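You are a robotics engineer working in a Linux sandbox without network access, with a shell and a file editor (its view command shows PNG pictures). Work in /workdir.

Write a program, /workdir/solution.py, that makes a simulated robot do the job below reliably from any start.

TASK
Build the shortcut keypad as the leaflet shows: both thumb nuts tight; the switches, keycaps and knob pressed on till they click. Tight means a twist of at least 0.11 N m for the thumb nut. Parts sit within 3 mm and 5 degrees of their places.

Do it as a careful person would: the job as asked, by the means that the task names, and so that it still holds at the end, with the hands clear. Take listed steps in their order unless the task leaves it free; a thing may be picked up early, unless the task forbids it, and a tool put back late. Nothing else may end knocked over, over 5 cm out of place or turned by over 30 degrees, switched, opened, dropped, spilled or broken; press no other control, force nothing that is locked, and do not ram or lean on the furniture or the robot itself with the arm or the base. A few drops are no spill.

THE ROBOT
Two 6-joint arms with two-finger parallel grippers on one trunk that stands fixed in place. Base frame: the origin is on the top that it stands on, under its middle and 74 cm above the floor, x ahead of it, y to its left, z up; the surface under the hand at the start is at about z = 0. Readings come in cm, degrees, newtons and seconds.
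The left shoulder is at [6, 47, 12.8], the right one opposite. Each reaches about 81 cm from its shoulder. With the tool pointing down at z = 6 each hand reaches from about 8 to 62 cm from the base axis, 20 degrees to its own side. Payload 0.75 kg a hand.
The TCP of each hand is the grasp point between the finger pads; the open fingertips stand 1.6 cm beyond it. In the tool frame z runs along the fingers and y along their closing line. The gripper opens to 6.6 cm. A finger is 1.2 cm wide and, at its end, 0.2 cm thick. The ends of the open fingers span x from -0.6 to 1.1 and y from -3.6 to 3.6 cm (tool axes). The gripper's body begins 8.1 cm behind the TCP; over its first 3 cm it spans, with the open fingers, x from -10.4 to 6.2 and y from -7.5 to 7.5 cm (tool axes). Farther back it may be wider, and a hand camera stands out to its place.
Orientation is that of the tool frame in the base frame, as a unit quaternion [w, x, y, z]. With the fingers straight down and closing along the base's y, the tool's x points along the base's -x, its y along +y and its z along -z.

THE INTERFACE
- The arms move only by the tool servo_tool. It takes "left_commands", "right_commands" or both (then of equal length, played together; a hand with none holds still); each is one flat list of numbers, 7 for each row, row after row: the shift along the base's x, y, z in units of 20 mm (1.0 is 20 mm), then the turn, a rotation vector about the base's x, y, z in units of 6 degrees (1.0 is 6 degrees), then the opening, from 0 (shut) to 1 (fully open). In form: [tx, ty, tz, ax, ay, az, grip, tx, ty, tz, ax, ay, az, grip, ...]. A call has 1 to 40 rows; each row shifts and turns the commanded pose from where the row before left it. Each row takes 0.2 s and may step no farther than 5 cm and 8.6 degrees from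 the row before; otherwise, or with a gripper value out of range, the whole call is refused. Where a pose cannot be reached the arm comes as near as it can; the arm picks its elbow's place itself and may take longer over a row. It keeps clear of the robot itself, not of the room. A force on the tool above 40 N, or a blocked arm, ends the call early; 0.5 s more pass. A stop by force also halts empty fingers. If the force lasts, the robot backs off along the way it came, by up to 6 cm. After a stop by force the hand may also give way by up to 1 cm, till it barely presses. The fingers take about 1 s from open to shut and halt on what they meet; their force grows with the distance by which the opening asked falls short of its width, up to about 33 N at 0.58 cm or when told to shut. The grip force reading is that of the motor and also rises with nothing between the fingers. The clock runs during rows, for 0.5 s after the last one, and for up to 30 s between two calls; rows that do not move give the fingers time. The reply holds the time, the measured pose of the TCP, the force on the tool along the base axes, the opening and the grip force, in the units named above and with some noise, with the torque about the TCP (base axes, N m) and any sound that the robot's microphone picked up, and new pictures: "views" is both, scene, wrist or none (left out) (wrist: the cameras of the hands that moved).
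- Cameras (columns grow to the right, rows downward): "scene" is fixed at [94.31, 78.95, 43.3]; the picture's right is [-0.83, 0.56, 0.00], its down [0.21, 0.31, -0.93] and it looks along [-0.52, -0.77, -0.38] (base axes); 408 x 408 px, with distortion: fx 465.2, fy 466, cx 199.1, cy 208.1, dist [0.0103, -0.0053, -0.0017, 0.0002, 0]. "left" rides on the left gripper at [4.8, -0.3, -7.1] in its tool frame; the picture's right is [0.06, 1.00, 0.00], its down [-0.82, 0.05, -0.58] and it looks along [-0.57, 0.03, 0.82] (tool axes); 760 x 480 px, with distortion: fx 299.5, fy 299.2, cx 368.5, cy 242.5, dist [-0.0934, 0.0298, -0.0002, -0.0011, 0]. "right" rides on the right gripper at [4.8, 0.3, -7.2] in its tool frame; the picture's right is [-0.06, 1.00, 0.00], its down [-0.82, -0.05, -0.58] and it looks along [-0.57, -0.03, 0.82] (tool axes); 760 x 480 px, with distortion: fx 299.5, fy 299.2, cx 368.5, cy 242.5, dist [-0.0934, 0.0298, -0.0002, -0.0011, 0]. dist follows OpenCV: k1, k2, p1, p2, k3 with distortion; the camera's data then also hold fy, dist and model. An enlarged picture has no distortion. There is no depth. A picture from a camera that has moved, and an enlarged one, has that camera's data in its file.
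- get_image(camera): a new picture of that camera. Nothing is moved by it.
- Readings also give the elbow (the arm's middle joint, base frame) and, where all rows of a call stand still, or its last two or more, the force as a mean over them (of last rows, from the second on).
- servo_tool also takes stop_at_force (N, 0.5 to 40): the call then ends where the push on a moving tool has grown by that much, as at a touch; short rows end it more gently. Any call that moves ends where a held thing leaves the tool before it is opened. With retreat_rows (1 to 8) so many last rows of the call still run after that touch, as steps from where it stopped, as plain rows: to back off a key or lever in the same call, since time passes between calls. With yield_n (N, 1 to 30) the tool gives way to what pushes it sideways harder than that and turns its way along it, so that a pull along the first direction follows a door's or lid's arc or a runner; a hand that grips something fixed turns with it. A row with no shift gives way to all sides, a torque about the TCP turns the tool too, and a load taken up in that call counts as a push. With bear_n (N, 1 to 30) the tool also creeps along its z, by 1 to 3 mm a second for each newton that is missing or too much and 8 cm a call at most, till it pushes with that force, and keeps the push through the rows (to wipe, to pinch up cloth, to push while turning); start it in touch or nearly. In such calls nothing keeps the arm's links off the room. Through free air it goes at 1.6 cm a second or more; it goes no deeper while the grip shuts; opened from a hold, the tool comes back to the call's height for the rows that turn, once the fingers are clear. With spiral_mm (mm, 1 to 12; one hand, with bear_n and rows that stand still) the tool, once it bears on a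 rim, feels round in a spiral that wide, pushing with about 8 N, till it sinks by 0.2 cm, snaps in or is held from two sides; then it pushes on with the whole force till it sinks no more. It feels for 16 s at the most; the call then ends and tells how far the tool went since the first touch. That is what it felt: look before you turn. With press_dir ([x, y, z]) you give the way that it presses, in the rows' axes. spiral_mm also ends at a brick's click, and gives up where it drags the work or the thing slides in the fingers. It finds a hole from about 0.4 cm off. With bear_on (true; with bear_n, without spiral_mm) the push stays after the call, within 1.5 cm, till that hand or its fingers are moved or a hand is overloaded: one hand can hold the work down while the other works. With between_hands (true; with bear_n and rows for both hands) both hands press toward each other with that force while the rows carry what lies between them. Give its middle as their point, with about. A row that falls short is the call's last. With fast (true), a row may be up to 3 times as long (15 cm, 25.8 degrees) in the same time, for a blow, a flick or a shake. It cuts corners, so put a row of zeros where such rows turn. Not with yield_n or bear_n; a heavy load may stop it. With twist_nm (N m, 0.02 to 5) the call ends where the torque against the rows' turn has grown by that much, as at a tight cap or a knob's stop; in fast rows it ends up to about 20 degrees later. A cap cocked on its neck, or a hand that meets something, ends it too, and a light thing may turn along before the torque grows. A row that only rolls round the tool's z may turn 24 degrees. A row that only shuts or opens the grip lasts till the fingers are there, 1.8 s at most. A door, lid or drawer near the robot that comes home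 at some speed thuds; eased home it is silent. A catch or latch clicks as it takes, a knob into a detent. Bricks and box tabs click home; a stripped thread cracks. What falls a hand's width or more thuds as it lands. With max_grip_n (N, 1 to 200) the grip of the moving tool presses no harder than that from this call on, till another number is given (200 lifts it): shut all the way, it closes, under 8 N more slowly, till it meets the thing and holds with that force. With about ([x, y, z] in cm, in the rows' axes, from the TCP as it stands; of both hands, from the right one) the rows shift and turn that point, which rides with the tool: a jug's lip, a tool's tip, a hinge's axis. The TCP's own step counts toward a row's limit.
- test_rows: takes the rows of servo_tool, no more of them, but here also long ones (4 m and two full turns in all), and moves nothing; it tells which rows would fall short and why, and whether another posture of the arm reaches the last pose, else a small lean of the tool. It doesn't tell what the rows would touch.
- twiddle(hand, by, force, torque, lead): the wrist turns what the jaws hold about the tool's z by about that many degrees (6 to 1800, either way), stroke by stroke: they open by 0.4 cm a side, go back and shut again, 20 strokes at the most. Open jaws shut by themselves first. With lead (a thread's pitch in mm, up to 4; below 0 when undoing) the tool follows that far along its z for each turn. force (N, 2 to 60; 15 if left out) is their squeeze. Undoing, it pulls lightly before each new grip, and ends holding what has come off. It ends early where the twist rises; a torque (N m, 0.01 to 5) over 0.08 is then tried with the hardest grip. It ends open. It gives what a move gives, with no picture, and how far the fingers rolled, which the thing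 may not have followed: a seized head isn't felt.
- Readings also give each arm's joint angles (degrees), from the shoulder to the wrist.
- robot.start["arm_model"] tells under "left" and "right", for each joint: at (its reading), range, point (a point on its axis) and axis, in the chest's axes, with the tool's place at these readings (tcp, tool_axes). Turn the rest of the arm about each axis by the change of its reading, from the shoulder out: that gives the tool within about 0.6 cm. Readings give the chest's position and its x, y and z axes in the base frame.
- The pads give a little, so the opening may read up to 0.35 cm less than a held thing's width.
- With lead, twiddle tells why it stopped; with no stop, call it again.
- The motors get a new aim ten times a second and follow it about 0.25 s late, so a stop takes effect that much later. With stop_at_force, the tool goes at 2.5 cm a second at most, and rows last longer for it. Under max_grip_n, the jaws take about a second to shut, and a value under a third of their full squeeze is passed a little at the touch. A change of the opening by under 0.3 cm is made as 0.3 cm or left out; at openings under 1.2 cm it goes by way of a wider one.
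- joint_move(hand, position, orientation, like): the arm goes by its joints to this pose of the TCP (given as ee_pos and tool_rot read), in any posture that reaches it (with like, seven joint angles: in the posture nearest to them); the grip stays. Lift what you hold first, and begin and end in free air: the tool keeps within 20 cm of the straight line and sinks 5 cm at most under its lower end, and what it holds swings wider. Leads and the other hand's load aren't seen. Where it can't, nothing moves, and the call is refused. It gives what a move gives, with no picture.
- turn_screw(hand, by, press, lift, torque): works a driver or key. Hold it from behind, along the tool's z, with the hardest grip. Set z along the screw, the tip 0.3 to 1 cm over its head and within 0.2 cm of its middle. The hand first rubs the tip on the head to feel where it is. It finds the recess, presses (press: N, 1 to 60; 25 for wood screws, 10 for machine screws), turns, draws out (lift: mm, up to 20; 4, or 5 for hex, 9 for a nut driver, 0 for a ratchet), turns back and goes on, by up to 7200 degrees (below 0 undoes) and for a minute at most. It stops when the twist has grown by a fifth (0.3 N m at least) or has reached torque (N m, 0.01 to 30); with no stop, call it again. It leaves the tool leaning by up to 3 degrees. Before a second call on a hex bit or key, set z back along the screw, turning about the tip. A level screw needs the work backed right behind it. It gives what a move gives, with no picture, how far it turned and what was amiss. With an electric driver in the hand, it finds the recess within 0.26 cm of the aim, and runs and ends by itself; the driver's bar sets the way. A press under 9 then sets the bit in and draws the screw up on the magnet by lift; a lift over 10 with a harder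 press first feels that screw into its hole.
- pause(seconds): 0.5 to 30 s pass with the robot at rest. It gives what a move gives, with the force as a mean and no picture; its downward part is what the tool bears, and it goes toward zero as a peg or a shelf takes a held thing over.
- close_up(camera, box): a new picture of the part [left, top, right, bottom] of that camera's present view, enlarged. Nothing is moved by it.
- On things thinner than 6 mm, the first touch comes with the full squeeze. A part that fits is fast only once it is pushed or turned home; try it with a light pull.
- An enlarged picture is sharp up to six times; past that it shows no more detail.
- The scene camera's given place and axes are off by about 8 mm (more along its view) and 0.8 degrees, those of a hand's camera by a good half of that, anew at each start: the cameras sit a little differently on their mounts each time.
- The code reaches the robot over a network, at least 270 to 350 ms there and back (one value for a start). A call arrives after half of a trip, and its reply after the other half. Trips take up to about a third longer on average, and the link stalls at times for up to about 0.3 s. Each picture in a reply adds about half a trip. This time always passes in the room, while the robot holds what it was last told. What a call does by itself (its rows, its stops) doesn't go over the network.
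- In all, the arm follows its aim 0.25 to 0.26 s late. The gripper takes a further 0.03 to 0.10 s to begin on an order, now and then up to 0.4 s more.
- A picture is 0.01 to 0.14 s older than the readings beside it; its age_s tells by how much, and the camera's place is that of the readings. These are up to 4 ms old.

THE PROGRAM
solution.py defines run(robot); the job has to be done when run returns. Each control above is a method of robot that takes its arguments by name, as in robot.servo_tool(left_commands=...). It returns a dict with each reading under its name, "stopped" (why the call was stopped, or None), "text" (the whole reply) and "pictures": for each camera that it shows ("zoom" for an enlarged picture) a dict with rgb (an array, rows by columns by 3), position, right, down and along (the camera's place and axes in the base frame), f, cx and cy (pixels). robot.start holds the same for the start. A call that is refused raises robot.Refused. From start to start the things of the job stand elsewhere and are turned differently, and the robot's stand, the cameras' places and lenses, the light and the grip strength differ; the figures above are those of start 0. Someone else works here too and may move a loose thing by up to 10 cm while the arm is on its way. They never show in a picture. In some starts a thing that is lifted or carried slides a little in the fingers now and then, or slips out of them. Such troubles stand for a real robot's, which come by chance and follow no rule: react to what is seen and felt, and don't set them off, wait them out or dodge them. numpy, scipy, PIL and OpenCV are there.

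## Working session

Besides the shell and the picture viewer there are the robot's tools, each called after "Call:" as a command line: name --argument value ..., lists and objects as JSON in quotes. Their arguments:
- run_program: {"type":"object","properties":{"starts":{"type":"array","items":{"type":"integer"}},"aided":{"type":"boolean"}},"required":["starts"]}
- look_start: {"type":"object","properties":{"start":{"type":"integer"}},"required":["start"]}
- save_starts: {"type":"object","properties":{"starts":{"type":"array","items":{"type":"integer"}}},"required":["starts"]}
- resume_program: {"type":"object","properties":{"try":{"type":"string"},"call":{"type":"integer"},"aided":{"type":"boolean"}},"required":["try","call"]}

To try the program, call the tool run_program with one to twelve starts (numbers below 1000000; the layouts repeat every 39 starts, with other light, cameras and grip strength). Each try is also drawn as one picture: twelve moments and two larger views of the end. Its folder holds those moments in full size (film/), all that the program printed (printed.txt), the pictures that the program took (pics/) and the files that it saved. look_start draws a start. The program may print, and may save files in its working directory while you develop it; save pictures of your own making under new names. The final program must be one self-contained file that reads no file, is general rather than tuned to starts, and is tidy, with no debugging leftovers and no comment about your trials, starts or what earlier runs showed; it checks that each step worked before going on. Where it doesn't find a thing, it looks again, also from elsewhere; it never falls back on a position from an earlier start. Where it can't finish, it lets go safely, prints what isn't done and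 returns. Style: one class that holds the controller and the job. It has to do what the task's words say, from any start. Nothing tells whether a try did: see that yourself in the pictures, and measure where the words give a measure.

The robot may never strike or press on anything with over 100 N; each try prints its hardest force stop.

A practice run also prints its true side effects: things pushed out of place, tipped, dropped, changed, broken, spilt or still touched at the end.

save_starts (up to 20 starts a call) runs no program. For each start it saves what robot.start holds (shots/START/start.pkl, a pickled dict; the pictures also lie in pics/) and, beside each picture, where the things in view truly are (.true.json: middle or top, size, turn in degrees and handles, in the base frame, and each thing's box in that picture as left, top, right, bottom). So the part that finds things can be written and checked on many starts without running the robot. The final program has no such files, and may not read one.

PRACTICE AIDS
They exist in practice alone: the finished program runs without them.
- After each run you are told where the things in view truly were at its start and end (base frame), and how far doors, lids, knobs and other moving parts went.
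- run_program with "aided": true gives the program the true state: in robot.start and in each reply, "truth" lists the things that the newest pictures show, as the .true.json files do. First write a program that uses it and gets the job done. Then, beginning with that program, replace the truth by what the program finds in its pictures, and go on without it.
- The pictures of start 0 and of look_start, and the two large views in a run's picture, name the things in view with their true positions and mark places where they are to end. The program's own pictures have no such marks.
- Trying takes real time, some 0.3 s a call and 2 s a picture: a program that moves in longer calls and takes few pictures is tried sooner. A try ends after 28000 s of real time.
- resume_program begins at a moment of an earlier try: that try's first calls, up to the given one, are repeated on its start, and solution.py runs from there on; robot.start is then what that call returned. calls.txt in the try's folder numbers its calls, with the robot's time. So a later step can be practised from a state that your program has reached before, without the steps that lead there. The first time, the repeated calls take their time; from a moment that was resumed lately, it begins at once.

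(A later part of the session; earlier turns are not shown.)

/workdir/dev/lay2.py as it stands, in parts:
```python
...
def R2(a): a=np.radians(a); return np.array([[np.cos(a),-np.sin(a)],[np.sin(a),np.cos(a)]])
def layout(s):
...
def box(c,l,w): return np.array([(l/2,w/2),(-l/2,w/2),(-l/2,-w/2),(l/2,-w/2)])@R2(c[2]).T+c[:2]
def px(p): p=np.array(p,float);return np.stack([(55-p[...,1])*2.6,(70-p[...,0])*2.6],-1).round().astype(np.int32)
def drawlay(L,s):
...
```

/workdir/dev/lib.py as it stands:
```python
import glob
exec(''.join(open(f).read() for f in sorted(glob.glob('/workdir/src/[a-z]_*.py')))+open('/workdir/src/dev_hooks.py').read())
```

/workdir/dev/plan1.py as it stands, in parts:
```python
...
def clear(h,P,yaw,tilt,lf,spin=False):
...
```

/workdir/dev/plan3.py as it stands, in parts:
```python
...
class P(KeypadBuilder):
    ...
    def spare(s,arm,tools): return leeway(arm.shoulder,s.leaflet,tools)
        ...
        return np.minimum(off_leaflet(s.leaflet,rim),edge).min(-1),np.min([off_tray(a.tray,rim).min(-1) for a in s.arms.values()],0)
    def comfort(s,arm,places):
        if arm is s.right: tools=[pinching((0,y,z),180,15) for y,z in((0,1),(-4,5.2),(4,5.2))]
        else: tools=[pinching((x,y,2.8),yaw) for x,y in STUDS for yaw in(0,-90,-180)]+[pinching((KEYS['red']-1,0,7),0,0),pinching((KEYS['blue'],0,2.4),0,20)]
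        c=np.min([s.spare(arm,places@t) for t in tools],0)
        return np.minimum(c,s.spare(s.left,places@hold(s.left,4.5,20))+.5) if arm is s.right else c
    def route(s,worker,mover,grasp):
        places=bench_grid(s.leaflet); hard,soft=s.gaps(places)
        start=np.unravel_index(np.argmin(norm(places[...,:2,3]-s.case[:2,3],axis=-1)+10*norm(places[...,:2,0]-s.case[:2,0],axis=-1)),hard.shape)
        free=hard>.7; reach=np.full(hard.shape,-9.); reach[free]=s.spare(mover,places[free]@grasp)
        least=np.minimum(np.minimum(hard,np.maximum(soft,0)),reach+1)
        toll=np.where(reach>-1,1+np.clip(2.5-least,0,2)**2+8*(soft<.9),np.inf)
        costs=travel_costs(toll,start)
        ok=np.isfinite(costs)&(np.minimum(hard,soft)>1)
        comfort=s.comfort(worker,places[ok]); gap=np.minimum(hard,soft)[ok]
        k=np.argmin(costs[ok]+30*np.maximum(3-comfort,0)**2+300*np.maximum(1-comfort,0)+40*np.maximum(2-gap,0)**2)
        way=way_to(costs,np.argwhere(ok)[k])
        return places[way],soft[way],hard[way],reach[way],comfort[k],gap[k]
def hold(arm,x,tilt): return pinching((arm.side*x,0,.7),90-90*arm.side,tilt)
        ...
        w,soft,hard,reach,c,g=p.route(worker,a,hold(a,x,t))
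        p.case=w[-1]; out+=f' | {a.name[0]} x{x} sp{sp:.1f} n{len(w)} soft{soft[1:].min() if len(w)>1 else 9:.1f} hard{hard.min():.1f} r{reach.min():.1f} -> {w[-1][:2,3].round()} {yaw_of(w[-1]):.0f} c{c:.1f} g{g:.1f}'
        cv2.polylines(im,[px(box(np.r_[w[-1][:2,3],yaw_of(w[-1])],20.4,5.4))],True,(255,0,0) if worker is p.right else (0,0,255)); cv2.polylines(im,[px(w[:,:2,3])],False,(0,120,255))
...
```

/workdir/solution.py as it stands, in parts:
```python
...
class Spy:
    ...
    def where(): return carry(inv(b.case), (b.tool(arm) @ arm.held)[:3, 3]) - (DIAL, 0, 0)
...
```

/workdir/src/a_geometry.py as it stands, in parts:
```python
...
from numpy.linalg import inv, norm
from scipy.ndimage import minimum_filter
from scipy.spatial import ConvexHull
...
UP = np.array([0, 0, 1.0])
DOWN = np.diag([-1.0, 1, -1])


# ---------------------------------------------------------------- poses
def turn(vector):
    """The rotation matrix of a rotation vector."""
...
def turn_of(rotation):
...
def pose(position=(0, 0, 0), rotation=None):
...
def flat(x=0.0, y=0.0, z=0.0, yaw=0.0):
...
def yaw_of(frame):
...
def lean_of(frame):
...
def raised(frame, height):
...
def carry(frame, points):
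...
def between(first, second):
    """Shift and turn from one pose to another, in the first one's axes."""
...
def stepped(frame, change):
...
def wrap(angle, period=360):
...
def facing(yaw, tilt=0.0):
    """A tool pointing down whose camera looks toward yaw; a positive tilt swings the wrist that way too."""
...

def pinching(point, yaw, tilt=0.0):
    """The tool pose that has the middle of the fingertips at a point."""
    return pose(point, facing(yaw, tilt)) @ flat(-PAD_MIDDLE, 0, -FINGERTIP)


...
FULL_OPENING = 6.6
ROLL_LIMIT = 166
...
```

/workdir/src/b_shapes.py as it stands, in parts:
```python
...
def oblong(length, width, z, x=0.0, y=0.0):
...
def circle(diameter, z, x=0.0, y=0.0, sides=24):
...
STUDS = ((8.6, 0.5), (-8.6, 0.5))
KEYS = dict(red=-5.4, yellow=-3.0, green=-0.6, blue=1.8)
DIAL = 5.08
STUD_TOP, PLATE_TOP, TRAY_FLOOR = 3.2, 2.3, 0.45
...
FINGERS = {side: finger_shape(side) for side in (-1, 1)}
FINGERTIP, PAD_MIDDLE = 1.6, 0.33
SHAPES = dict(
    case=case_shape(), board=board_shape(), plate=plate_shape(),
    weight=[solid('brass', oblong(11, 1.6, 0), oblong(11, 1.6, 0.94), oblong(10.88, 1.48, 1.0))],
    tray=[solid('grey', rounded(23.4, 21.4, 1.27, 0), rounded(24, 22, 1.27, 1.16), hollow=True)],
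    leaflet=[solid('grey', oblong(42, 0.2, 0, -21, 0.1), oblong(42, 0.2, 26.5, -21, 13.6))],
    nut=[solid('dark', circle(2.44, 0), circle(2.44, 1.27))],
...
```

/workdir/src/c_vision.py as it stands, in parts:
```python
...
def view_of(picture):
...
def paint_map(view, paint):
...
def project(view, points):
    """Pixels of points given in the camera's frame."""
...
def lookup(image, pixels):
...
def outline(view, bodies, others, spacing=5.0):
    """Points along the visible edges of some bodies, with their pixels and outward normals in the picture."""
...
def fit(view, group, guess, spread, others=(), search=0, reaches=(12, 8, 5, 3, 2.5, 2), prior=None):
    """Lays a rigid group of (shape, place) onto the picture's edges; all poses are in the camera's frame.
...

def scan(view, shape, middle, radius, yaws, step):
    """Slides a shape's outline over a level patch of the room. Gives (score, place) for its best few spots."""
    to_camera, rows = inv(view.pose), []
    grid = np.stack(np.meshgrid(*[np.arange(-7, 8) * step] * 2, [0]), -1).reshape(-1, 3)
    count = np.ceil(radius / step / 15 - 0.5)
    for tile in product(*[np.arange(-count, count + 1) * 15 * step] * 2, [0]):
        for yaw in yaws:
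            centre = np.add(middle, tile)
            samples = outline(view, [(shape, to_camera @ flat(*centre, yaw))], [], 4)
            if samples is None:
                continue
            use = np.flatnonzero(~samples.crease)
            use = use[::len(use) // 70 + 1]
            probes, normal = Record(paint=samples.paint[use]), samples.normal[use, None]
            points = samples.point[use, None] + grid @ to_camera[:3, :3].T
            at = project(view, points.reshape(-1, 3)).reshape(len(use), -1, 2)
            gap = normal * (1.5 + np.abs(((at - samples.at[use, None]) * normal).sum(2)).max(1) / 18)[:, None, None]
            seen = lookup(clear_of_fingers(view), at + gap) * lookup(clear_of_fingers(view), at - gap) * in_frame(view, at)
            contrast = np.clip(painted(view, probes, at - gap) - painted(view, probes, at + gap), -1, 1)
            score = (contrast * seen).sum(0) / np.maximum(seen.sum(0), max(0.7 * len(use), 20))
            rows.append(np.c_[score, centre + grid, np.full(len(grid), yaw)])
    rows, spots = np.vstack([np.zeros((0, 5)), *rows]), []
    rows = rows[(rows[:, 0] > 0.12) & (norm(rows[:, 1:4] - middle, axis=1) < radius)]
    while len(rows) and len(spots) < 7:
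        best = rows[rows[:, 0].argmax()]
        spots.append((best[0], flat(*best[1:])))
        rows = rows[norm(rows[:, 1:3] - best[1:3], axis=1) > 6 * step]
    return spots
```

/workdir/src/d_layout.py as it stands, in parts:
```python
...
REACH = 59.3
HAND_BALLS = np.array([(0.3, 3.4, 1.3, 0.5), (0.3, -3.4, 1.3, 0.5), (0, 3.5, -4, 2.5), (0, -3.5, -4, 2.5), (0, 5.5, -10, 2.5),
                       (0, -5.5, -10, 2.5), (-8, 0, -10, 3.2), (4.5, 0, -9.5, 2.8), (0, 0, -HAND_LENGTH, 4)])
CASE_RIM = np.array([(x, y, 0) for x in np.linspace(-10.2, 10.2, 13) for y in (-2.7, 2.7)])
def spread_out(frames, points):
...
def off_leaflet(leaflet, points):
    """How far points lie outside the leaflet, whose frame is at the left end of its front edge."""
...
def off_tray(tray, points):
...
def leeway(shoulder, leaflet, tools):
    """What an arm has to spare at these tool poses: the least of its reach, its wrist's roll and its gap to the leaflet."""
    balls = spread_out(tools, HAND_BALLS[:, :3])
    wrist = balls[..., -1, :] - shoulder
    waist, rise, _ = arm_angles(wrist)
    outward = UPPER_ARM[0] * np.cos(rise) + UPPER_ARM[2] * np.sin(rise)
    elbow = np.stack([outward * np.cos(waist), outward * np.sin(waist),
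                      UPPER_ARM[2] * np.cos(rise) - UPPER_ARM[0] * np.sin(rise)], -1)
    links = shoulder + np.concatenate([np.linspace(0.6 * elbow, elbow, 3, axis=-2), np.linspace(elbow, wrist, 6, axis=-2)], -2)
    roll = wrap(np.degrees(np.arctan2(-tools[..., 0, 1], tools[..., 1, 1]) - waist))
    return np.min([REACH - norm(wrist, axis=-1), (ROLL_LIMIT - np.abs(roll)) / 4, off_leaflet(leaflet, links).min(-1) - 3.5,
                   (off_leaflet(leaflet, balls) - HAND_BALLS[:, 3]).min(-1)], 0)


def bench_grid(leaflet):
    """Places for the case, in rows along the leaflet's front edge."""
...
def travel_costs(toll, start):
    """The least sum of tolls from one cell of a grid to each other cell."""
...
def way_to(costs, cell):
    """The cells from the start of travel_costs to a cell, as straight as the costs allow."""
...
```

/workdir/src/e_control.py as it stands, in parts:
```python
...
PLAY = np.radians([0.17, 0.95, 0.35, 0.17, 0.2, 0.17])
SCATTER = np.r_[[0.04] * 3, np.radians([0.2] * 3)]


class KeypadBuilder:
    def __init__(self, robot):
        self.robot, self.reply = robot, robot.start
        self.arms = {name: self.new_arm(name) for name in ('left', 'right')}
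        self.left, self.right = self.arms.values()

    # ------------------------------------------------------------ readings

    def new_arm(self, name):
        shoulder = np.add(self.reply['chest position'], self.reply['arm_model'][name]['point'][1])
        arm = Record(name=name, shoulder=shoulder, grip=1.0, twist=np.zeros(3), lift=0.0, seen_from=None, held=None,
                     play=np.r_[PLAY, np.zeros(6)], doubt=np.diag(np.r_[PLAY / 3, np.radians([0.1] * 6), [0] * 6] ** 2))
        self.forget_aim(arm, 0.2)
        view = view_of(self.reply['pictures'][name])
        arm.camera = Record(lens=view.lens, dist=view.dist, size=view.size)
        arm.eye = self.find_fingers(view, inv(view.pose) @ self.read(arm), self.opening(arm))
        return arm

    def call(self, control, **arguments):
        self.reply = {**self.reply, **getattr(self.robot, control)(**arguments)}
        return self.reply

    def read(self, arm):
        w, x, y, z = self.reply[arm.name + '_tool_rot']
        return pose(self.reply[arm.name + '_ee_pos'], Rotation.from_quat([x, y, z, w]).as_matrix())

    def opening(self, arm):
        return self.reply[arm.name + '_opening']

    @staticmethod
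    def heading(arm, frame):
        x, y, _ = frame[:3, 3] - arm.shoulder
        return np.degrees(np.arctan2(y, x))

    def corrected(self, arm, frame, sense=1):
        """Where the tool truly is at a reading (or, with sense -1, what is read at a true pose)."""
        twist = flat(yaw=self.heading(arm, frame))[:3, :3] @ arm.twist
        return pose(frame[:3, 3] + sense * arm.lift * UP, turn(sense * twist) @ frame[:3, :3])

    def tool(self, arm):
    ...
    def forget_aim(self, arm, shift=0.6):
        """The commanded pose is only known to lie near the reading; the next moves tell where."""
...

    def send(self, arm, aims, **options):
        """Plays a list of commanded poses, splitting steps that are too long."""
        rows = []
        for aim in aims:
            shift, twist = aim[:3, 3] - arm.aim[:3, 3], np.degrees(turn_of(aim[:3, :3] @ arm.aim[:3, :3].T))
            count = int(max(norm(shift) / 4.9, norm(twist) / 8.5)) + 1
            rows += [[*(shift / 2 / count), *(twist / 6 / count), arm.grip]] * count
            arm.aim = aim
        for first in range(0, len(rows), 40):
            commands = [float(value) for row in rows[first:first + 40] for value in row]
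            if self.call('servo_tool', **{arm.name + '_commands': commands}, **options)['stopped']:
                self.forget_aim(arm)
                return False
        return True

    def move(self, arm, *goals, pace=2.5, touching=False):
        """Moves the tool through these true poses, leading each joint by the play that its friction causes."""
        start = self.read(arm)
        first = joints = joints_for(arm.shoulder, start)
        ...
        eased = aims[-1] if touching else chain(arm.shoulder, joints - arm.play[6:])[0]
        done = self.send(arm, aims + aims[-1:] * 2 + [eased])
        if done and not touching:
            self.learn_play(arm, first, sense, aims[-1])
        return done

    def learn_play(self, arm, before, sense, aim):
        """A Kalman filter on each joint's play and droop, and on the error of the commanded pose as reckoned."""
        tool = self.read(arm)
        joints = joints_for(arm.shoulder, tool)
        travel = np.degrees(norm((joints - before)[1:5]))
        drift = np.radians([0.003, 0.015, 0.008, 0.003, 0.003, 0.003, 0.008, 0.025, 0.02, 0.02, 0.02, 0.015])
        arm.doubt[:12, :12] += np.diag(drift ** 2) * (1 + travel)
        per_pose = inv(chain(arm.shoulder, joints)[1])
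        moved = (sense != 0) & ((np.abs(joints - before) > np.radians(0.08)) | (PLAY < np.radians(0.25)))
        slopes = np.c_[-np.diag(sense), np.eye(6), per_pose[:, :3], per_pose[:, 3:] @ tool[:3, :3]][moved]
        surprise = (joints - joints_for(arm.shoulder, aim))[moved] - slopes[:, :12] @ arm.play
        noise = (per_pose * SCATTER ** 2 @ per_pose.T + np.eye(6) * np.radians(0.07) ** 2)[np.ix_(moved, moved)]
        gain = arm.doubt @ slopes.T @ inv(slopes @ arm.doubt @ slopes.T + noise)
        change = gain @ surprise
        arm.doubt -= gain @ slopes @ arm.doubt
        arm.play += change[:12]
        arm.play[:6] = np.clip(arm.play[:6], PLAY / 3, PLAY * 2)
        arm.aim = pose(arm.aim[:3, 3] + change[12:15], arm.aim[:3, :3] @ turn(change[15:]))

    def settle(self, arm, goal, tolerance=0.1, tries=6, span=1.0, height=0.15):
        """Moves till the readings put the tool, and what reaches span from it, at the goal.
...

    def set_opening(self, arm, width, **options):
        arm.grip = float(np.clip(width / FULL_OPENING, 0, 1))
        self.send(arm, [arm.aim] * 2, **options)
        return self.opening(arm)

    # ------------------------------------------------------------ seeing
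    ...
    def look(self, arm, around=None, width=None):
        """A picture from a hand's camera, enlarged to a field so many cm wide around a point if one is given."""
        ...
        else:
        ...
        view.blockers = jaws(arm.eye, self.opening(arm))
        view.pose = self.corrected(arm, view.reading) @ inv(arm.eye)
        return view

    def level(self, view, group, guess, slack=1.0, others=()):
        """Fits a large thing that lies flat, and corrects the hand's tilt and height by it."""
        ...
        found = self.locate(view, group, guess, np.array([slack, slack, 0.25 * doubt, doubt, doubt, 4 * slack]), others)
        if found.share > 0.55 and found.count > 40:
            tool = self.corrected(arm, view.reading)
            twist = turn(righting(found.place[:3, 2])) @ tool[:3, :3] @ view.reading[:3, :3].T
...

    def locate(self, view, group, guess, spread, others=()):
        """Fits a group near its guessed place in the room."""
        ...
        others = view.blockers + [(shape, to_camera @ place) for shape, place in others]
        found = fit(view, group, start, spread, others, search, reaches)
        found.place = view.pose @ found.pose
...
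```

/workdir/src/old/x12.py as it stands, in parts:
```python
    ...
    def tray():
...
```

View /workdir/dev/m.png

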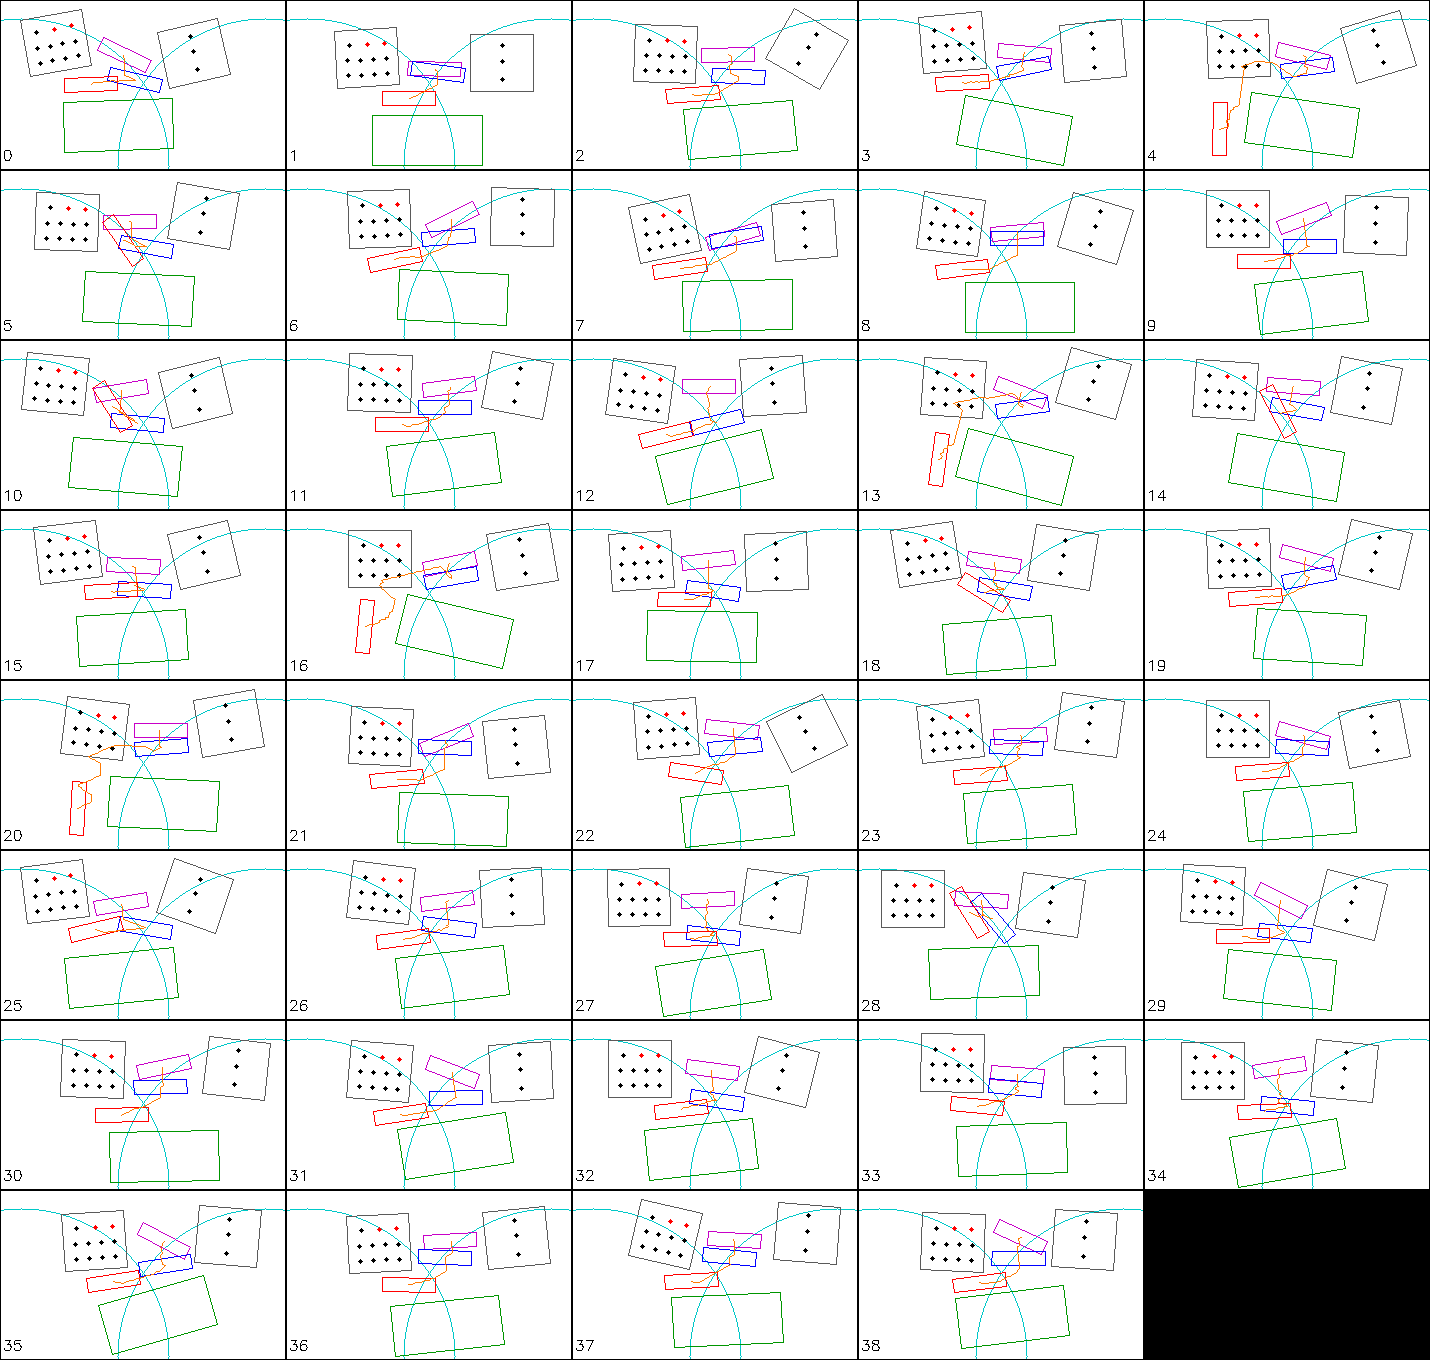

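```bash
cd /workdir/dev && python3 - <<'E'
s=open('plan3.py').read()
a=s.index("    def comfort"); b=s.index("    def route")
s=s[:a]+'''    def sector(s,arm,places,stud):
        pts=places@flat(*stud,2.8); base=np.tile(np.eye(4),(len(pts),1,1)); base[:,:3,3]=pts[:,:3,3]
        sp=np.array([s.spare(arm,base@pinching((0,0,0),yaw)) for yaw in range(0,360,30)])
        return minimum_filter(sp,(7,1),mode='wrap').max(0)
    def best(s,arm,places,pts,yaw,tilts):
        return np.max([np.min([s.spare(arm,places@pinching(p,yaw,t)) for p in pts],0).clip(None,3)-.02*(t-tilts[0]) for t in tilts],0)
    def comfort(s,arm,places):
        if arm is s.right:
            return np.minimum(s.best(arm,places,((0,0,1),(0,-4,5.2),(0,4,5.2)),180,(15,25)),s.spare(s.left,places@hold(s.left,6.5,20))+.5)
        s.far=np.array([s.sector(s.left,places,STUDS[1]),np.minimum(s.sector(s.right,places,STUDS[1]),2.6)])
        s.parts=np.array([s.sector(s.left,places,STUDS[0]),s.far.max(0),s.best(arm,places,((-6.4,0,7),(-5.4,0,2.4),(5,0,3)),0,(0,12,25))])
        return s.parts.min(0)
'''+s[b:]
s=s.replace("toll=np.where(reach>-1,1+np.clip(2.5-least,0,2)**2+8*(soft<.9),np.inf)","toll=np.where((reach>-1)&(soft>.7),1+np.clip(2.5-least,0,2)**2,np.inf)")
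s=s.replace("        way=way_to","        s.note=f'{s.parts[:,k].round(1)} far {s.far[:,k].round(1)}' if worker is s.left else ''\n        way=way_to")
s=s.replace("c{c:.1f} g{g:.1f}'","c{c:.1f} g{g:.1f} {p.note}'").replace(" soft{soft[1:].min() if len(w)>1 else 9:.1f} hard{hard.min():.1f} r{reach.min():.1f}"," m{min(soft[1:].min(),hard.min(),reach.min()) if len(w)>1 else 9:.1f}")
open('plan4.py','w').write(s)
E
time python3 plan4.py
```

```text
 0 | l x2.5 sp2.4 n18 m1.5 -> [40.  3.] 84 c2.5 g1.5  | l x2.5 sp1.8 n18 m1.8 -> [38. 20.] 92 c3.0 g2.9 [3.2 3.1 3. ] far [ 3.1 -8.2] 2.8
 1 | r x2.5 sp6.8 n1 m9.0 -> [44. -2.] 90 c2.8 g3.5  | l x2.5 sp3.9 n13 m2.1 -> [38. -0.] 82 c2.5 g2.1 [7.3 2.6 2.5] far [-5.   2.6] 2.5
 2 | r x2.5 sp1.8 n8 m1.9 -> [46. -8.] 103 c2.8 g2.3  | l x6.5 sp3.3 n22 m1.4 -> [35. -1.] 95 c2.1 g1.5 [2.3 2.3 2.1] far [-5.6  2.3] 2.8
 3 | r x2.5 sp7.0 n8 m3.1 -> [47. -7.] 94 c2.8 g3.1  | l x6.5 sp2.3 n17 m1.5 -> [40.  1.] 102 c2.5 g1.9 [2.6 2.6 2.5] far [-6.6  2.6] 2.6
 4 | r x2.5 sp5.9 n5 m3.3 -> [47. -8.] 97 c2.8 g4.2  | l x6.5 sp2.4 n23 m0.5 -> [36. -4.] 82 c-0.1 g1.2 [ 1.   1.  -0.1] far [-7.9  1. ] 2.5
 5 | l x2.5 sp4.0 n18 m2.5 -> [42.  3.] 79 c2.7 g2.5  | l x2.5 sp7.3 n2 m2.9 -> [41.  3.] 79 c2.5 g2.9 [6.8 2.6 2.5] far [-3.9  2.6] 2.7
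 6 | r x8 sp1.4 n10 m1.2 -> [47. -7.] 94 c2.8 g3.9  | l x6.5 sp2.4 n29 m0.6 -> [36. 10.] 94 c2.4 g1.4 [4.1 2.5 2.4] far [ 2.5 -3.7] 2.7
 7 | r x2.5 sp5.4 n2 m4.0 -> [44. -8.] 98 c3.0 g4.0  | l x4.5 sp1.7 n21 m1.7 -> [34. -2.] 91 c2.5 g2.1 [3.2 2.6 2.5] far [-6.   2.6] 2.3
 8 | r x2.5 sp7.0 n2 m4.1 -> [46. -7.] 90 c2.8 g4.1  | l x6.5 sp2.3 n26 m2.3 -> [33. -3.] 90 c2.5 g2.3 [3.2 2.6 2.5] far [-6.3  2.6] 2.1
 9 | l x6.5 sp1.8 n11 m1.6 -> [47. -8.] 97 c2.8 g3.6  | l x6.5 sp2.4 n29 m2.1 -> [35.  9.] 89 c3.0 g2.6 [6.6 3.1 3. ] far [ 3.1 -3.9] 2.1
10 | l x2.5 sp5.1 n22 m2.5 -> [40.  3.] 85 c2.8 g2.5  | l x2.5 sp3.9 n4 m3.6 -> [39.  6.] 85 c2.5 g4.3 [4.1 2.6 2.5] far [-3.9  2.6] 2.6
11 | r x2.5 sp2.6 n11 m2.5 -> [47. -6.] 89 c2.8 g2.5  | l x6.5 sp2.8 n23 m0.9 -> [38. 10.] 89 c3.0 g2.1 [5.4 3.  3. ] far [ 3.  -3.8] 2.6
12 | l x4.5 sp1.7 n19 m1.3 -> [43.  2.] 82 c1.9 g2.0  | l x2.5 sp6.0 n8 m1.8 -> [40.  1.] 97 c2.5 g1.8 [6.1 2.6 2.5] far [-6.3  2.6] 2.6
13 | r x2.5 sp4.2 n7 m3.1 -> [47. -8.] 98 c2.8 g3.1  | l x6.5 sp2.5 n21 m1.0 -> [38. -3.] 75 c-0.3 g1.0 [ 2.4  2.4 -0.3] far [-6.9  2.4] 2.6
14 | r x4.5 sp2.3 n12 m1.9 -> [47. -3.] 80 c2.8 g3.8  | l x6.5 sp2.4 n13 m1.3 -> [41.  1.] 88 c1.4 g1.3 [3.9 2.6 1.4] far [-6.4  2.6] 2.6
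15 | l x2.5 sp3.8 n10 m2.0 -> [44. -0.] 79 c2.8 g2.0  | l x2.5 sp3.4 n5 m2.9 -> [42.  4.] 79 c2.5 g2.9 [6.7 2.6 2.5] far [-3.6  2.6] 2.6
16 | r x2.5 sp4.3 n8 m3.5 -> [46. -9.] 100 c2.8 g5.0  | l x6.5 sp2.6 n17 m0.5 -> [39. -4.] 77 c-1.3 g1.2 [ 1.1  1.1 -1.3] far [-8.3  1.1] 2.5
17 | l x2.5 sp2.9 n16 m1.9 -> [43.  1.] 82 c2.8 g1.9  | l x2.5 sp3.9 n4 m2.1 -> [42.  4.] 89 c2.4 g2.1 [5.9 2.6 2.4] far [-4.2  2.6] 2.6
18 | l x2.5 sp1.6 n18 m1.2 -> [41.  2.] 80 c2.8 g2.0  | l x2.5 sp7.1 n9 m2.3 -> [37. 10.] 80 c3.0 g2.3 [7.9 3.6 3. ] far [3.6 1.7] 2.8
19 | r x2.5 sp4.9 n12 m2.5 -> [46. -7.] 94 c2.8 g2.6  | l x6.5 sp2.4 n28 m0.5 -> [37. 10.] 94 c2.4 g1.1 [4.1 2.5 2.4] far [ 2.5 -3.5] 2.6
20 | r x2.5 sp4.3 n9 m2.4 -> [47. -7.] 94 c2.8 g3.5  | l x6.5 sp2.5 n22 m0.5 -> [36. -4.] 87 c0.7 g1.2 [1.  1.  0.7] far [-7.7  1. ] 2.7
21 | r x2.5 sp3.9 n3 m2.8 -> [46. -8.] 96 c2.8 g2.8  | l x6.5 sp2.6 n28 m2.0 -> [32. -4.] 88 c2.5 g2.0 [2.8 2.6 2.5] far [-6.2  2.6] 2.8
22 | r x2.5 sp4.7 n11 m3.0 -> [46. -7.] 96 c2.8 g3.4  | l x6.5 sp2.8 n19 m2.4 -> [37. -1.] 96 c2.5 g2.8 [6.4 2.6 2.5] far [-6.6  2.6] 2.7
23 | r x2.5 sp5.7 n5 m2.1 -> [47. -6.] 88 c2.8 g2.1  | l x6.5 sp2.3 n21 m1.8 -> [36. -2.] 95 c2.5 g2.4 [5.  2.6 2.5] far [-6.5  2.6] 2.9
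24 | r x2.5 sp5.4 n5 m2.2 -> [47. -6.] 88 c2.8 g2.2  | l x6.5 sp2.3 n22 m0.9 -> [35.  4.] 95 c2.6 g2.7 [3.7 2.6 2.8] far [-2.1  2.6] 2.7
25 | l x2.5 sp6.5 n18 m2.4 -> [41.  2.] 81 c2.8 g2.4  | l x2.5 sp3.8 n5 m2.8 -> [40.  6.] 74 c2.5 g2.8 [5.2 2.6 2.5] far [-2.7  2.6] 2.8
26 | r x2.5 sp2.3 n14 m2.1 -> [44. -7.] 89 c2.8 g2.7  | l x4.5 sp1.5 n22 m1.5 -> [35. 10.] 97 c3.0 g3.2 [4.5 3.2 3. ] far [ 3.2 -5.4] 2.7
27 | l x2.5 sp2.2 n23 m2.0 -> [40.  3.] 84 c2.8 g2.1  | l x2.5 sp7.9 n7 m2.4 -> [42.  6.] 39 c3.0 g2.4 [3.3 3.1 3. ] far [3.1 0.3] 2.7
28 | l x2.5 sp4.2 n21 m1.2 -> [41.  6.] 77 c1.2 g1.2  | l x2.5 sp4.7 n5 m1.7 -> [39.  6.] 92 c2.5 g1.7 [2.8 2.5 2.5] far [-3.7  2.5] 2.6
29 | r x6.5 sp1.6 n21 m0.7 -> [41.  3.] 84 c2.8 g2.6  | l x2.5 sp5.7 n1 m9.0 -> [41.  3.] 84 c2.5 g2.6 [5.4 2.6 2.5] far [-4.1  2.6] 2.5
30 | r x2.5 sp2.2 n11 m2.6 -> [47. -6.] 91 c2.7 g3.7  | l x6.5 sp2.2 n29 m1.9 -> [34.  8.] 91 c3.0 g3.4 [4.  3.2 3. ] far [ 3.2 -1.6] 2.1
31 | r x2.5 sp2.0 n15 m1.9 -> [ 43. -10.] 92 c2.8 g3.4  | l x6.5 sp2.5 n23 m1.4 -> [34.  9.] 99 c2.4 g1.7 [3.8 2.4 2.6] far [ 2.4 -4.3] 2.1
32 | r x4.5 sp1.8 n16 m1.9 -> [43.  1.] 81 c2.8 g2.1  | l x2.5 sp5.3 n3 m3.4 -> [42.  3.] 96 c2.5 g3.8 [6.3 2.6 2.5] far [-5.9  2.6] 2.5
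33 | r x2.5 sp5.8 n6 m2.8 -> [47. -6.] 92 c2.8 g3.0  | l x6.5 sp2.7 n16 m2.0 -> [39.  0.] 100 c2.5 g2.1 [4.5 2.6 2.5] far [-6.4  2.6] 2.5
34 | l x2.5 sp2.5 n25 m1.7 -> [39.  4.] 85 c2.8 g2.3  | l x2.5 sp7.4 n1 m9.0 -> [39.  4.] 85 c2.5 g2.3 [9.2 2.6 2.5] far [-3.1  2.6] 2.6
35 | r x2.5 sp2.6 n9 m1.9 -> [46. -7.] 98 c2.8 g2.3  | l x6.5 sp3.5 n28 m1.8 -> [35.  9.] 98 c2.8 g2.1 [4.8 2.8 3. ] far [ 2.8 -2.7] 2.3
36 | r x2.5 sp4.6 n8 m2.7 -> [47. -6.] 88 c2.8 g2.7  | l x6.5 sp2.4 n23 m2.1 -> [35. -2.] 96 c2.5 g2.3 [4.6 2.6 2.5] far [-6.5  2.6] 2.6
37 | r x2.5 sp4.9 n10 m3.8 -> [46. -6.] 93 c2.8 g3.9  | l x6.5 sp2.9 n22 m1.5 -> [35.  3.] 93 c2.6 g2.3 [2.8 2.6 2.7] far [-2.3  2.6] 2.6
38 | r x2.5 sp3.9 n12 m2.4 -> [46. -6.] 89 c2.8 g2.7  | l x6.5 sp2.5 n31 m0.9 -> [35.  8.] 97 c1.9 g1.5 [1.9 1.9 2.2] far [ 1.9 -0.8] 2.3
real	1m40.269s
user	1m23.907s
sys	0m16.111s
```

View /workdir/dev/m.png

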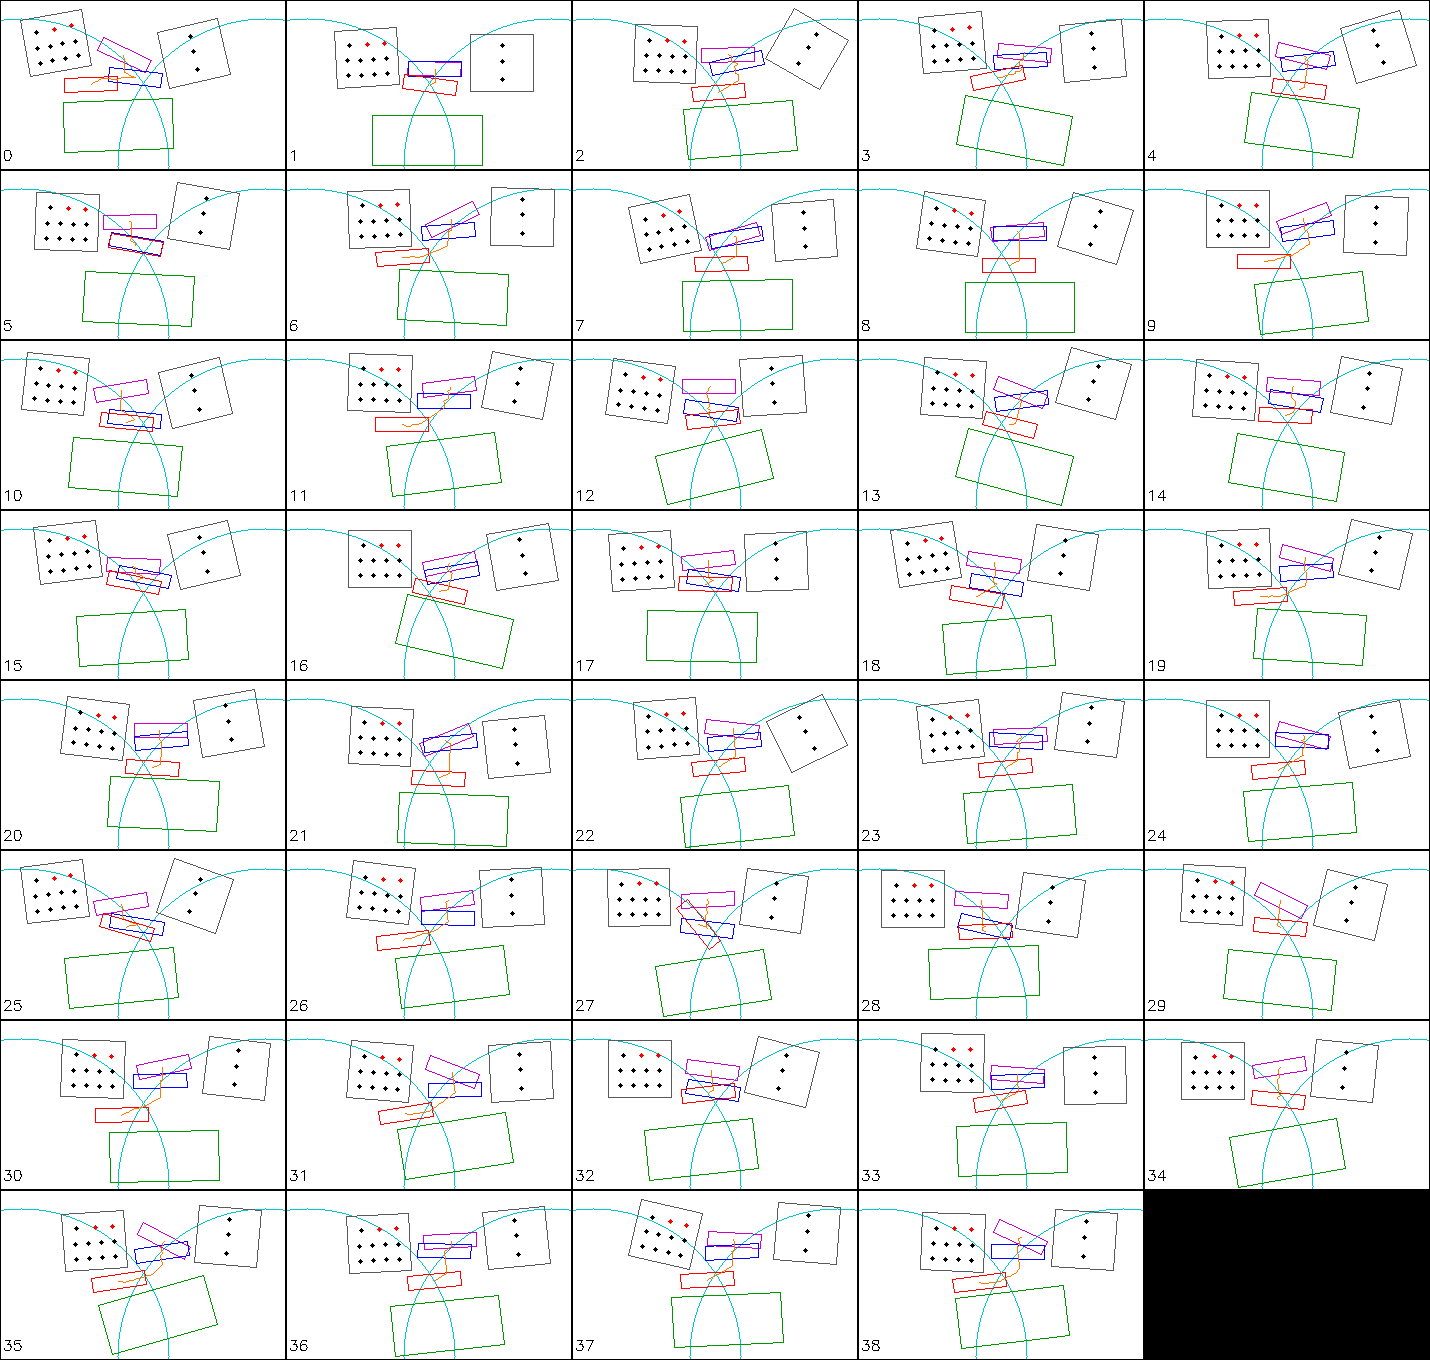

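```bash
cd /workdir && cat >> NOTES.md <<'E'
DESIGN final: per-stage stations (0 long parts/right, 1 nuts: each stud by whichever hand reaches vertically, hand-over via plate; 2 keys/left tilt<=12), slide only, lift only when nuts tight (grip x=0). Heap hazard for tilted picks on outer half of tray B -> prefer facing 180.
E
cd src && python3 - <<'E'
p='a_geometry.py'; s=open(p).read()
s=s.replace('''def pinching(point, yaw, tilt=0.0):
    """The tool pose that has the middle of the fingertips at a point."""
    return pose(point, facing(yaw, tilt)) @ flat(-PAD_MIDDLE, 0, -FINGERTIP)
''','''def pinching(point, yaw, tilt=0.0, across=PAD_MIDDLE):
    """The tool pose that has the fingertips at a point: their middle, or another spot across their width."""
    return pose(point, facing(yaw, tilt)) @ flat(-across, 0, -FINGERTIP)


def levelled(frame, z):
    return flat(*frame[:2, 3], z, yaw_of(frame))
''')
s=s.replace('''DOWN = np.diag([-1.0, 1, -1])
''','''DOWN = np.diag([-1.0, 1, -1])
FINGERTIP, PAD_MIDDLE, ROLL_AXIS = 1.6, 0.33, 0.08
''')
open(p,'w').write(s)
p='b_shapes.py'; s=open(p).read()
s=s.replace("FINGERTIP, PAD_MIDDLE = 1.6, 0.33\n","")
open(p,'w').write(s)
p='d_layout.py'; s=open(p).read()
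s=s.replace('''    return np.min([REACH - norm(wrist, axis=-1), (ROLL_LIMIT - np.abs(roll)) / 4, off_leaflet(leaflet, links).min(-1) - 3.5,
                   (off_leaflet(leaflet, balls) - HAND_BALLS[:, 3]).min(-1)], 0)
''','''    gap = np.minimum(off_leaflet(leaflet, links).min(-1) - 3.5, (off_leaflet(leaflet, balls) - HAND_BALLS[:, 3]).min(-1))
    return np.min([REACH - norm(wrist, axis=-1), (ROLL_LIMIT - np.abs(roll)) / 3, 1.5 * gap], 0)
''')
open(p,'w').write(s)

p='e_control.py'; s=open(p).read()
s=s.replace('''SCATTER = np.r_[[0.04] * 3, np.radians([0.2] * 3)]
''','''SCATTER = np.r_[[0.04] * 3, np.radians([0.2] * 3)]
SETBACKS = (LookupError, RuntimeError)
LAYING, SCREWING, KEYING = range(3)
LONG_TILTS, SMALL_TILTS = (15, 25), (0, 12, 25)
CARRY_HEIGHT, LOOKOUT_HEIGHT = 6.0, 13.0
PROBES = [(0, 0), (0, 0), *circle(0.26, 0, sides=6)[[0, 3, 1, 4, 2, 5], :2], *circle(0.5, 0, sides=8)[:, :2]]


def part_spec(title, width, pinch, seat, hover, probe=None, blocked=None, top=None, rest=TRAY_FLOOR, period=90):
    """How a part is handled.

    The fingers close on width, with their tips at pinch over its underside. Its underside waits at hover over the
    bench, is lowered to probe, stays above blocked if it has missed, and ends at seat. A part that clicks is
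    pressed at top. It lies at rest on its tray, and looks the same again when turned by period (0 if round).
    """
    return Record(**locals())


PARTS = dict(
    case=part_spec('case', 5.38, 0.7, 0, 0, rest=0, period=360),
    weight=part_spec('brass weight', 1.6, 0.45, 0.47, 1.3, period=180),
    board=part_spec('board', 4.26, -0.5, 1.6, 3.6, 2.55, 2.88, rest=1.32, period=360),
    plate=part_spec('switch plate', 5.39, -0.4, 1.8, 3.6, 2.55, 2.88, rest=1.2, period=360),
    nut=part_spec('thumb nut', 2.44, 0.3, PLATE_TOP, 3.6, 2.6, 3.08, period=0),
    switch=part_spec('key switch', 1.56, 0.55, 1.82, 2.65, 1.8, 2.16, top=1.5),
    knob=part_spec('knob', 2.38, 0.35, 2.6, 3.8, 3.0, 3.28, top=1.7, period=0),
    **{colour: part_spec(f'{colour} keycap', 1.77, 0.25, 2.98, 3.7, 2.85, 3.23, top=1.17) for colour in KEYS})
STEPS = [('weight', 0, 0), ('board', 0, 0), ('plate', 0, 0), *(('nut', x, y) for x, y in STUDS),
         *(('switch', x, 0) for x in KEYS.values()), *((colour, x, 0) for colour, x in KEYS.items()), ('knob', DIAL, 0)]


def alone(name):
    return [(SHAPES[name], np.eye(4))]
''')
s=s.replace('''        self.left, self.right = self.arms.values()
''','''        self.left, self.right = self.arms.values()
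        self.leaflet = flat(34, 21, 0, 90)  # a cautious stand-in till the leaflet has been seen
        self.case, self.stray, self.clicked, self.mounted = None, None, False, []
''')
s=s.replace('''        arm = Record(name=name, shoulder=shoulder, grip=1.0, twist=np.zeros(3), lift=0.0, seen_from=None, held=None,
''','''        arm = Record(name=name, shoulder=shoulder, side=np.sign(shoulder[1]), grip=1.0, twist=np.zeros(3), lift=0.0,
                     seen_from=None, load=None, tray=None, parked=False,
''')
s=s.replace('''        self.reply = {**self.reply, **getattr(self.robot, control)(**arguments)}
        return self.reply
''','''        reply = getattr(self.robot, control)(**arguments)
        self.clicked |= any(sound in str(reply.get('heard')) for sound in ('snap', 'click'))
        self.reply = {**self.reply, **reply}
        return self.reply
''')
a=s.index("    def send("); b=s.index("    def move(")
s=s[:a]+'''    def send(self, arm, aims):
        """Plays a list of commanded poses, splitting steps that are too long."""
        rows = []
        for aim in aims:
            shift, twist = aim[:3, 3] - arm.aim[:3, 3], np.degrees(turn_of(aim[:3, :3] @ arm.aim[:3, :3].T))
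            count = int(max(norm(shift) / 4.9, norm(twist) / 8.5)) + 1
            rows += [[*(shift / 2 / count), *(twist / 6 / count), arm.grip]] * count
            arm.aim = aim
        for first in range(0, len(rows), 40):
            if self.play_rows(arm, rows[first:first + 40]):
                self.forget_aim(arm)
                raise RuntimeError(f"the {arm.name} hand was stopped ({self.reply['stopped']})")
            if arm.load and not self.is_holding(arm):
                self.forget_aim(arm)
                raise RuntimeError(f'the {PARTS[arm.load.name].title} slipped out of the fingers')

    def play_rows(self, arm, rows, **options):
        arm.parked = False
        return self.call('servo_tool', **{arm.name + '_commands': np.ravel(rows).tolist()}, **options)['stopped']

    def is_holding(self, arm):
        return abs(self.opening(arm) - PARTS[arm.load.name].width + 0.1) < 0.42

'''+s[b:]
s=s.replace('''        done = self.send(arm, aims + aims[-1:] * 2 + [eased])
        if done and not touching:
            self.learn_play(arm, first, sense, aims[-1])
        return done
''','''        self.send(arm, aims + aims[-1:] * 2 + [eased])
        if not touching:
            self.learn_play(arm, first, sense, aims[-1])

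    def travel(self, arm, goal, height):
        """Moves to a pose, crossing with the fingertips at least so high."""
        start = self.tool(arm)
        ends = [raised(frame, max(height - carry(frame, UP * FINGERTIP)[2], 0)) for frame in (start, goal)]
        if norm((goal - start)[:2, 3]) < 1 and norm(between(start, goal)[3:]) < 0.1:
            ends = []
        self.move(arm, *(frame for frame, end in zip(ends, (start, goal)) if frame[2, 3] > end[2, 3] + 0.3), goal)

    def roll(self, arm, angle, step, lead=0.0, **options):
        """Turns the tool about its own axis, clockwise from above, sinking by lead for each turn. Gives the angle made."""
        count, axis, wrist = int(np.ceil(abs(angle) / step)), arm.aim[:3, 2], arm.name + '_joint angles'
        before = self.reply[wrist][-1]
        row = [*(axis * lead * angle / 720 / count), *(axis * angle / 6 / count), arm.grip]
        stopped = self.play_rows(arm, [row] * count, **options)
        made = before - self.reply[wrist][-1]
        arm.aim = arm.aim @ flat(0, 0, lead * angle / 360, angle)
        if stopped:
            self.forget_aim(arm, 0.3)
        return made
''')
s=s.replace('''    def set_opening(self, arm, width, **options):
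        arm.grip = float(np.clip(width / FULL_OPENING, 0, 1))
        self.send(arm, [arm.aim] * 2, **options)
        return self.opening(arm)
''','''    def set_opening(self, arm, width):
        arm.grip = float(np.clip(width / FULL_OPENING, 0, 1))
        self.send(arm, [arm.aim] * 2)

    def park(self, arm):
        if not arm.parked:
            self.travel(arm, pinching((42, 36 * arm.side, 15), 0), LOOKOUT_HEIGHT)
            arm.parked = True

    def make_way_for(self, arm):
        self.park(self.left if arm is self.right else self.right)

    def spare(self, arm, tools):
        return leeway(arm.shoulder, self.leaflet, tools)
''')
s=s.replace('''        view.pose = self.corrected(arm, view.reading) @ inv(arm.eye)
        return view
''','''        view.pose = self.corrected(arm, view.reading) @ inv(arm.eye)
        return view
''')
s=s.replace("    def locate(self, view, group, guess, spread, others=()):","    @staticmethod\n    def locate(view, group, guess, spread, others=()):")
s=s.replace("found = fit(view, group, start, spread, others, search, reaches)","found = fit(view, group, start, np.array(spread), others, search, reaches)")
s=s.rstrip('\n')+'\n\n'
open(p,'w').write(s)
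E
cat > f_job.py <<'E'
    # ------------------------------------------------------------ finding things

    def body(self):
        """The case with the long part that lies uppermost in it."""
        layers = [name for name, _, _ in self.mounted if name in ('weight', 'board', 'plate')]
        return alone('case') + [(SHAPES[name], flat(z=PARTS[name].seat)) for name in layers[-1:]]

    def fittings(self):
        """The small parts that are mounted, as they stand in the room."""
        return [(SHAPES[name], self.case @ flat(x, y, PARTS[name].seat)) for name, x, y in self.mounted[3:]]

    def lookouts(self, arm, target, yaw):
        """Up to four poses from which a hand's camera sees all round a point, the first looking toward about yaw."""
        poses = []
        for aside in (0, -35, 35, -70, 70, -110, 110, -145, 145, 180):
            options = [pinching(carry(flat(*target[:2], 0, yaw + aside), (-back, 0, LOOKOUT_HEIGHT)), yaw + aside, tilt)
                       for back, tilt in ((14, 20), (8, 20), (19, 0), (13, 0), (25, 0))]
            poses += [option for option in options if self.spare(arm, option) > 1.5][:1]
        return poses[:4]

    def spot_large(self, view, group, near, radius):
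        """Scans a picture for a large thing on the bench and levels the hand by it. Gives its place, or None."""
        hidden = self.fittings() if group[0][0] is SHAPES['case'] else []
        for _, spot in scan(view, group, near[:3, 3], radius, np.arange(-60, 61, 6) + yaw_of(near), 1.0)[:2]:
            found = self.level(view, group, spot, 1.5, [(shape, spot @ inv(self.case) @ at) for shape, at in hidden])
            if found.levelled:
                return levelled(found.place, 0)
        return None

    def find_large(self, arm, title, group, near, yaw):
        self.make_way_for(arm)
        for lookout in self.lookouts(arm, near[:3, 3], yaw):
            self.travel(arm, lookout, LOOKOUT_HEIGHT)
            place = self.spot_large(self.look(arm), group, near, 22)
            if place is not None:
                return place
        raise LookupError(f'the {title} is nowhere to be seen')

    def find_case(self):
        arm = min(self.arms.values(), key=lambda arm: norm(arm.shoulder - self.case[:3, 3]))
        self.case = self.find_large(arm, 'case', self.body(), self.case, -70 * arm.side)

    def find_leaflet(self):
        for lookout in self.lookouts(self.left, self.leaflet[:3, 3], -165):
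            self.travel(self.left, lookout, LOOKOUT_HEIGHT)
            view = self.look(self.left)
            fits = [self.locate(view, alone('leaflet'), spot, (1, 1, 0.1, 0.7, 0.7, 3))
                    for _, spot in scan(view, alone('leaflet'), self.leaflet[:3, 3], 22, np.arange(60, 121, 5), 1.0)[:3]]
            fits = [found for found in fits if found.share > 0.5 and found.doubt[0] < 0.4]
            if fits:
                return levelled(max(fits, key=lambda found: found.count).place, 0)
        raise LookupError('the leaflet is nowhere to be seen')

    def survey(self):
        """Finds the trays, the leaflet and the case: roughly with the fixed camera, then well with the hands."""
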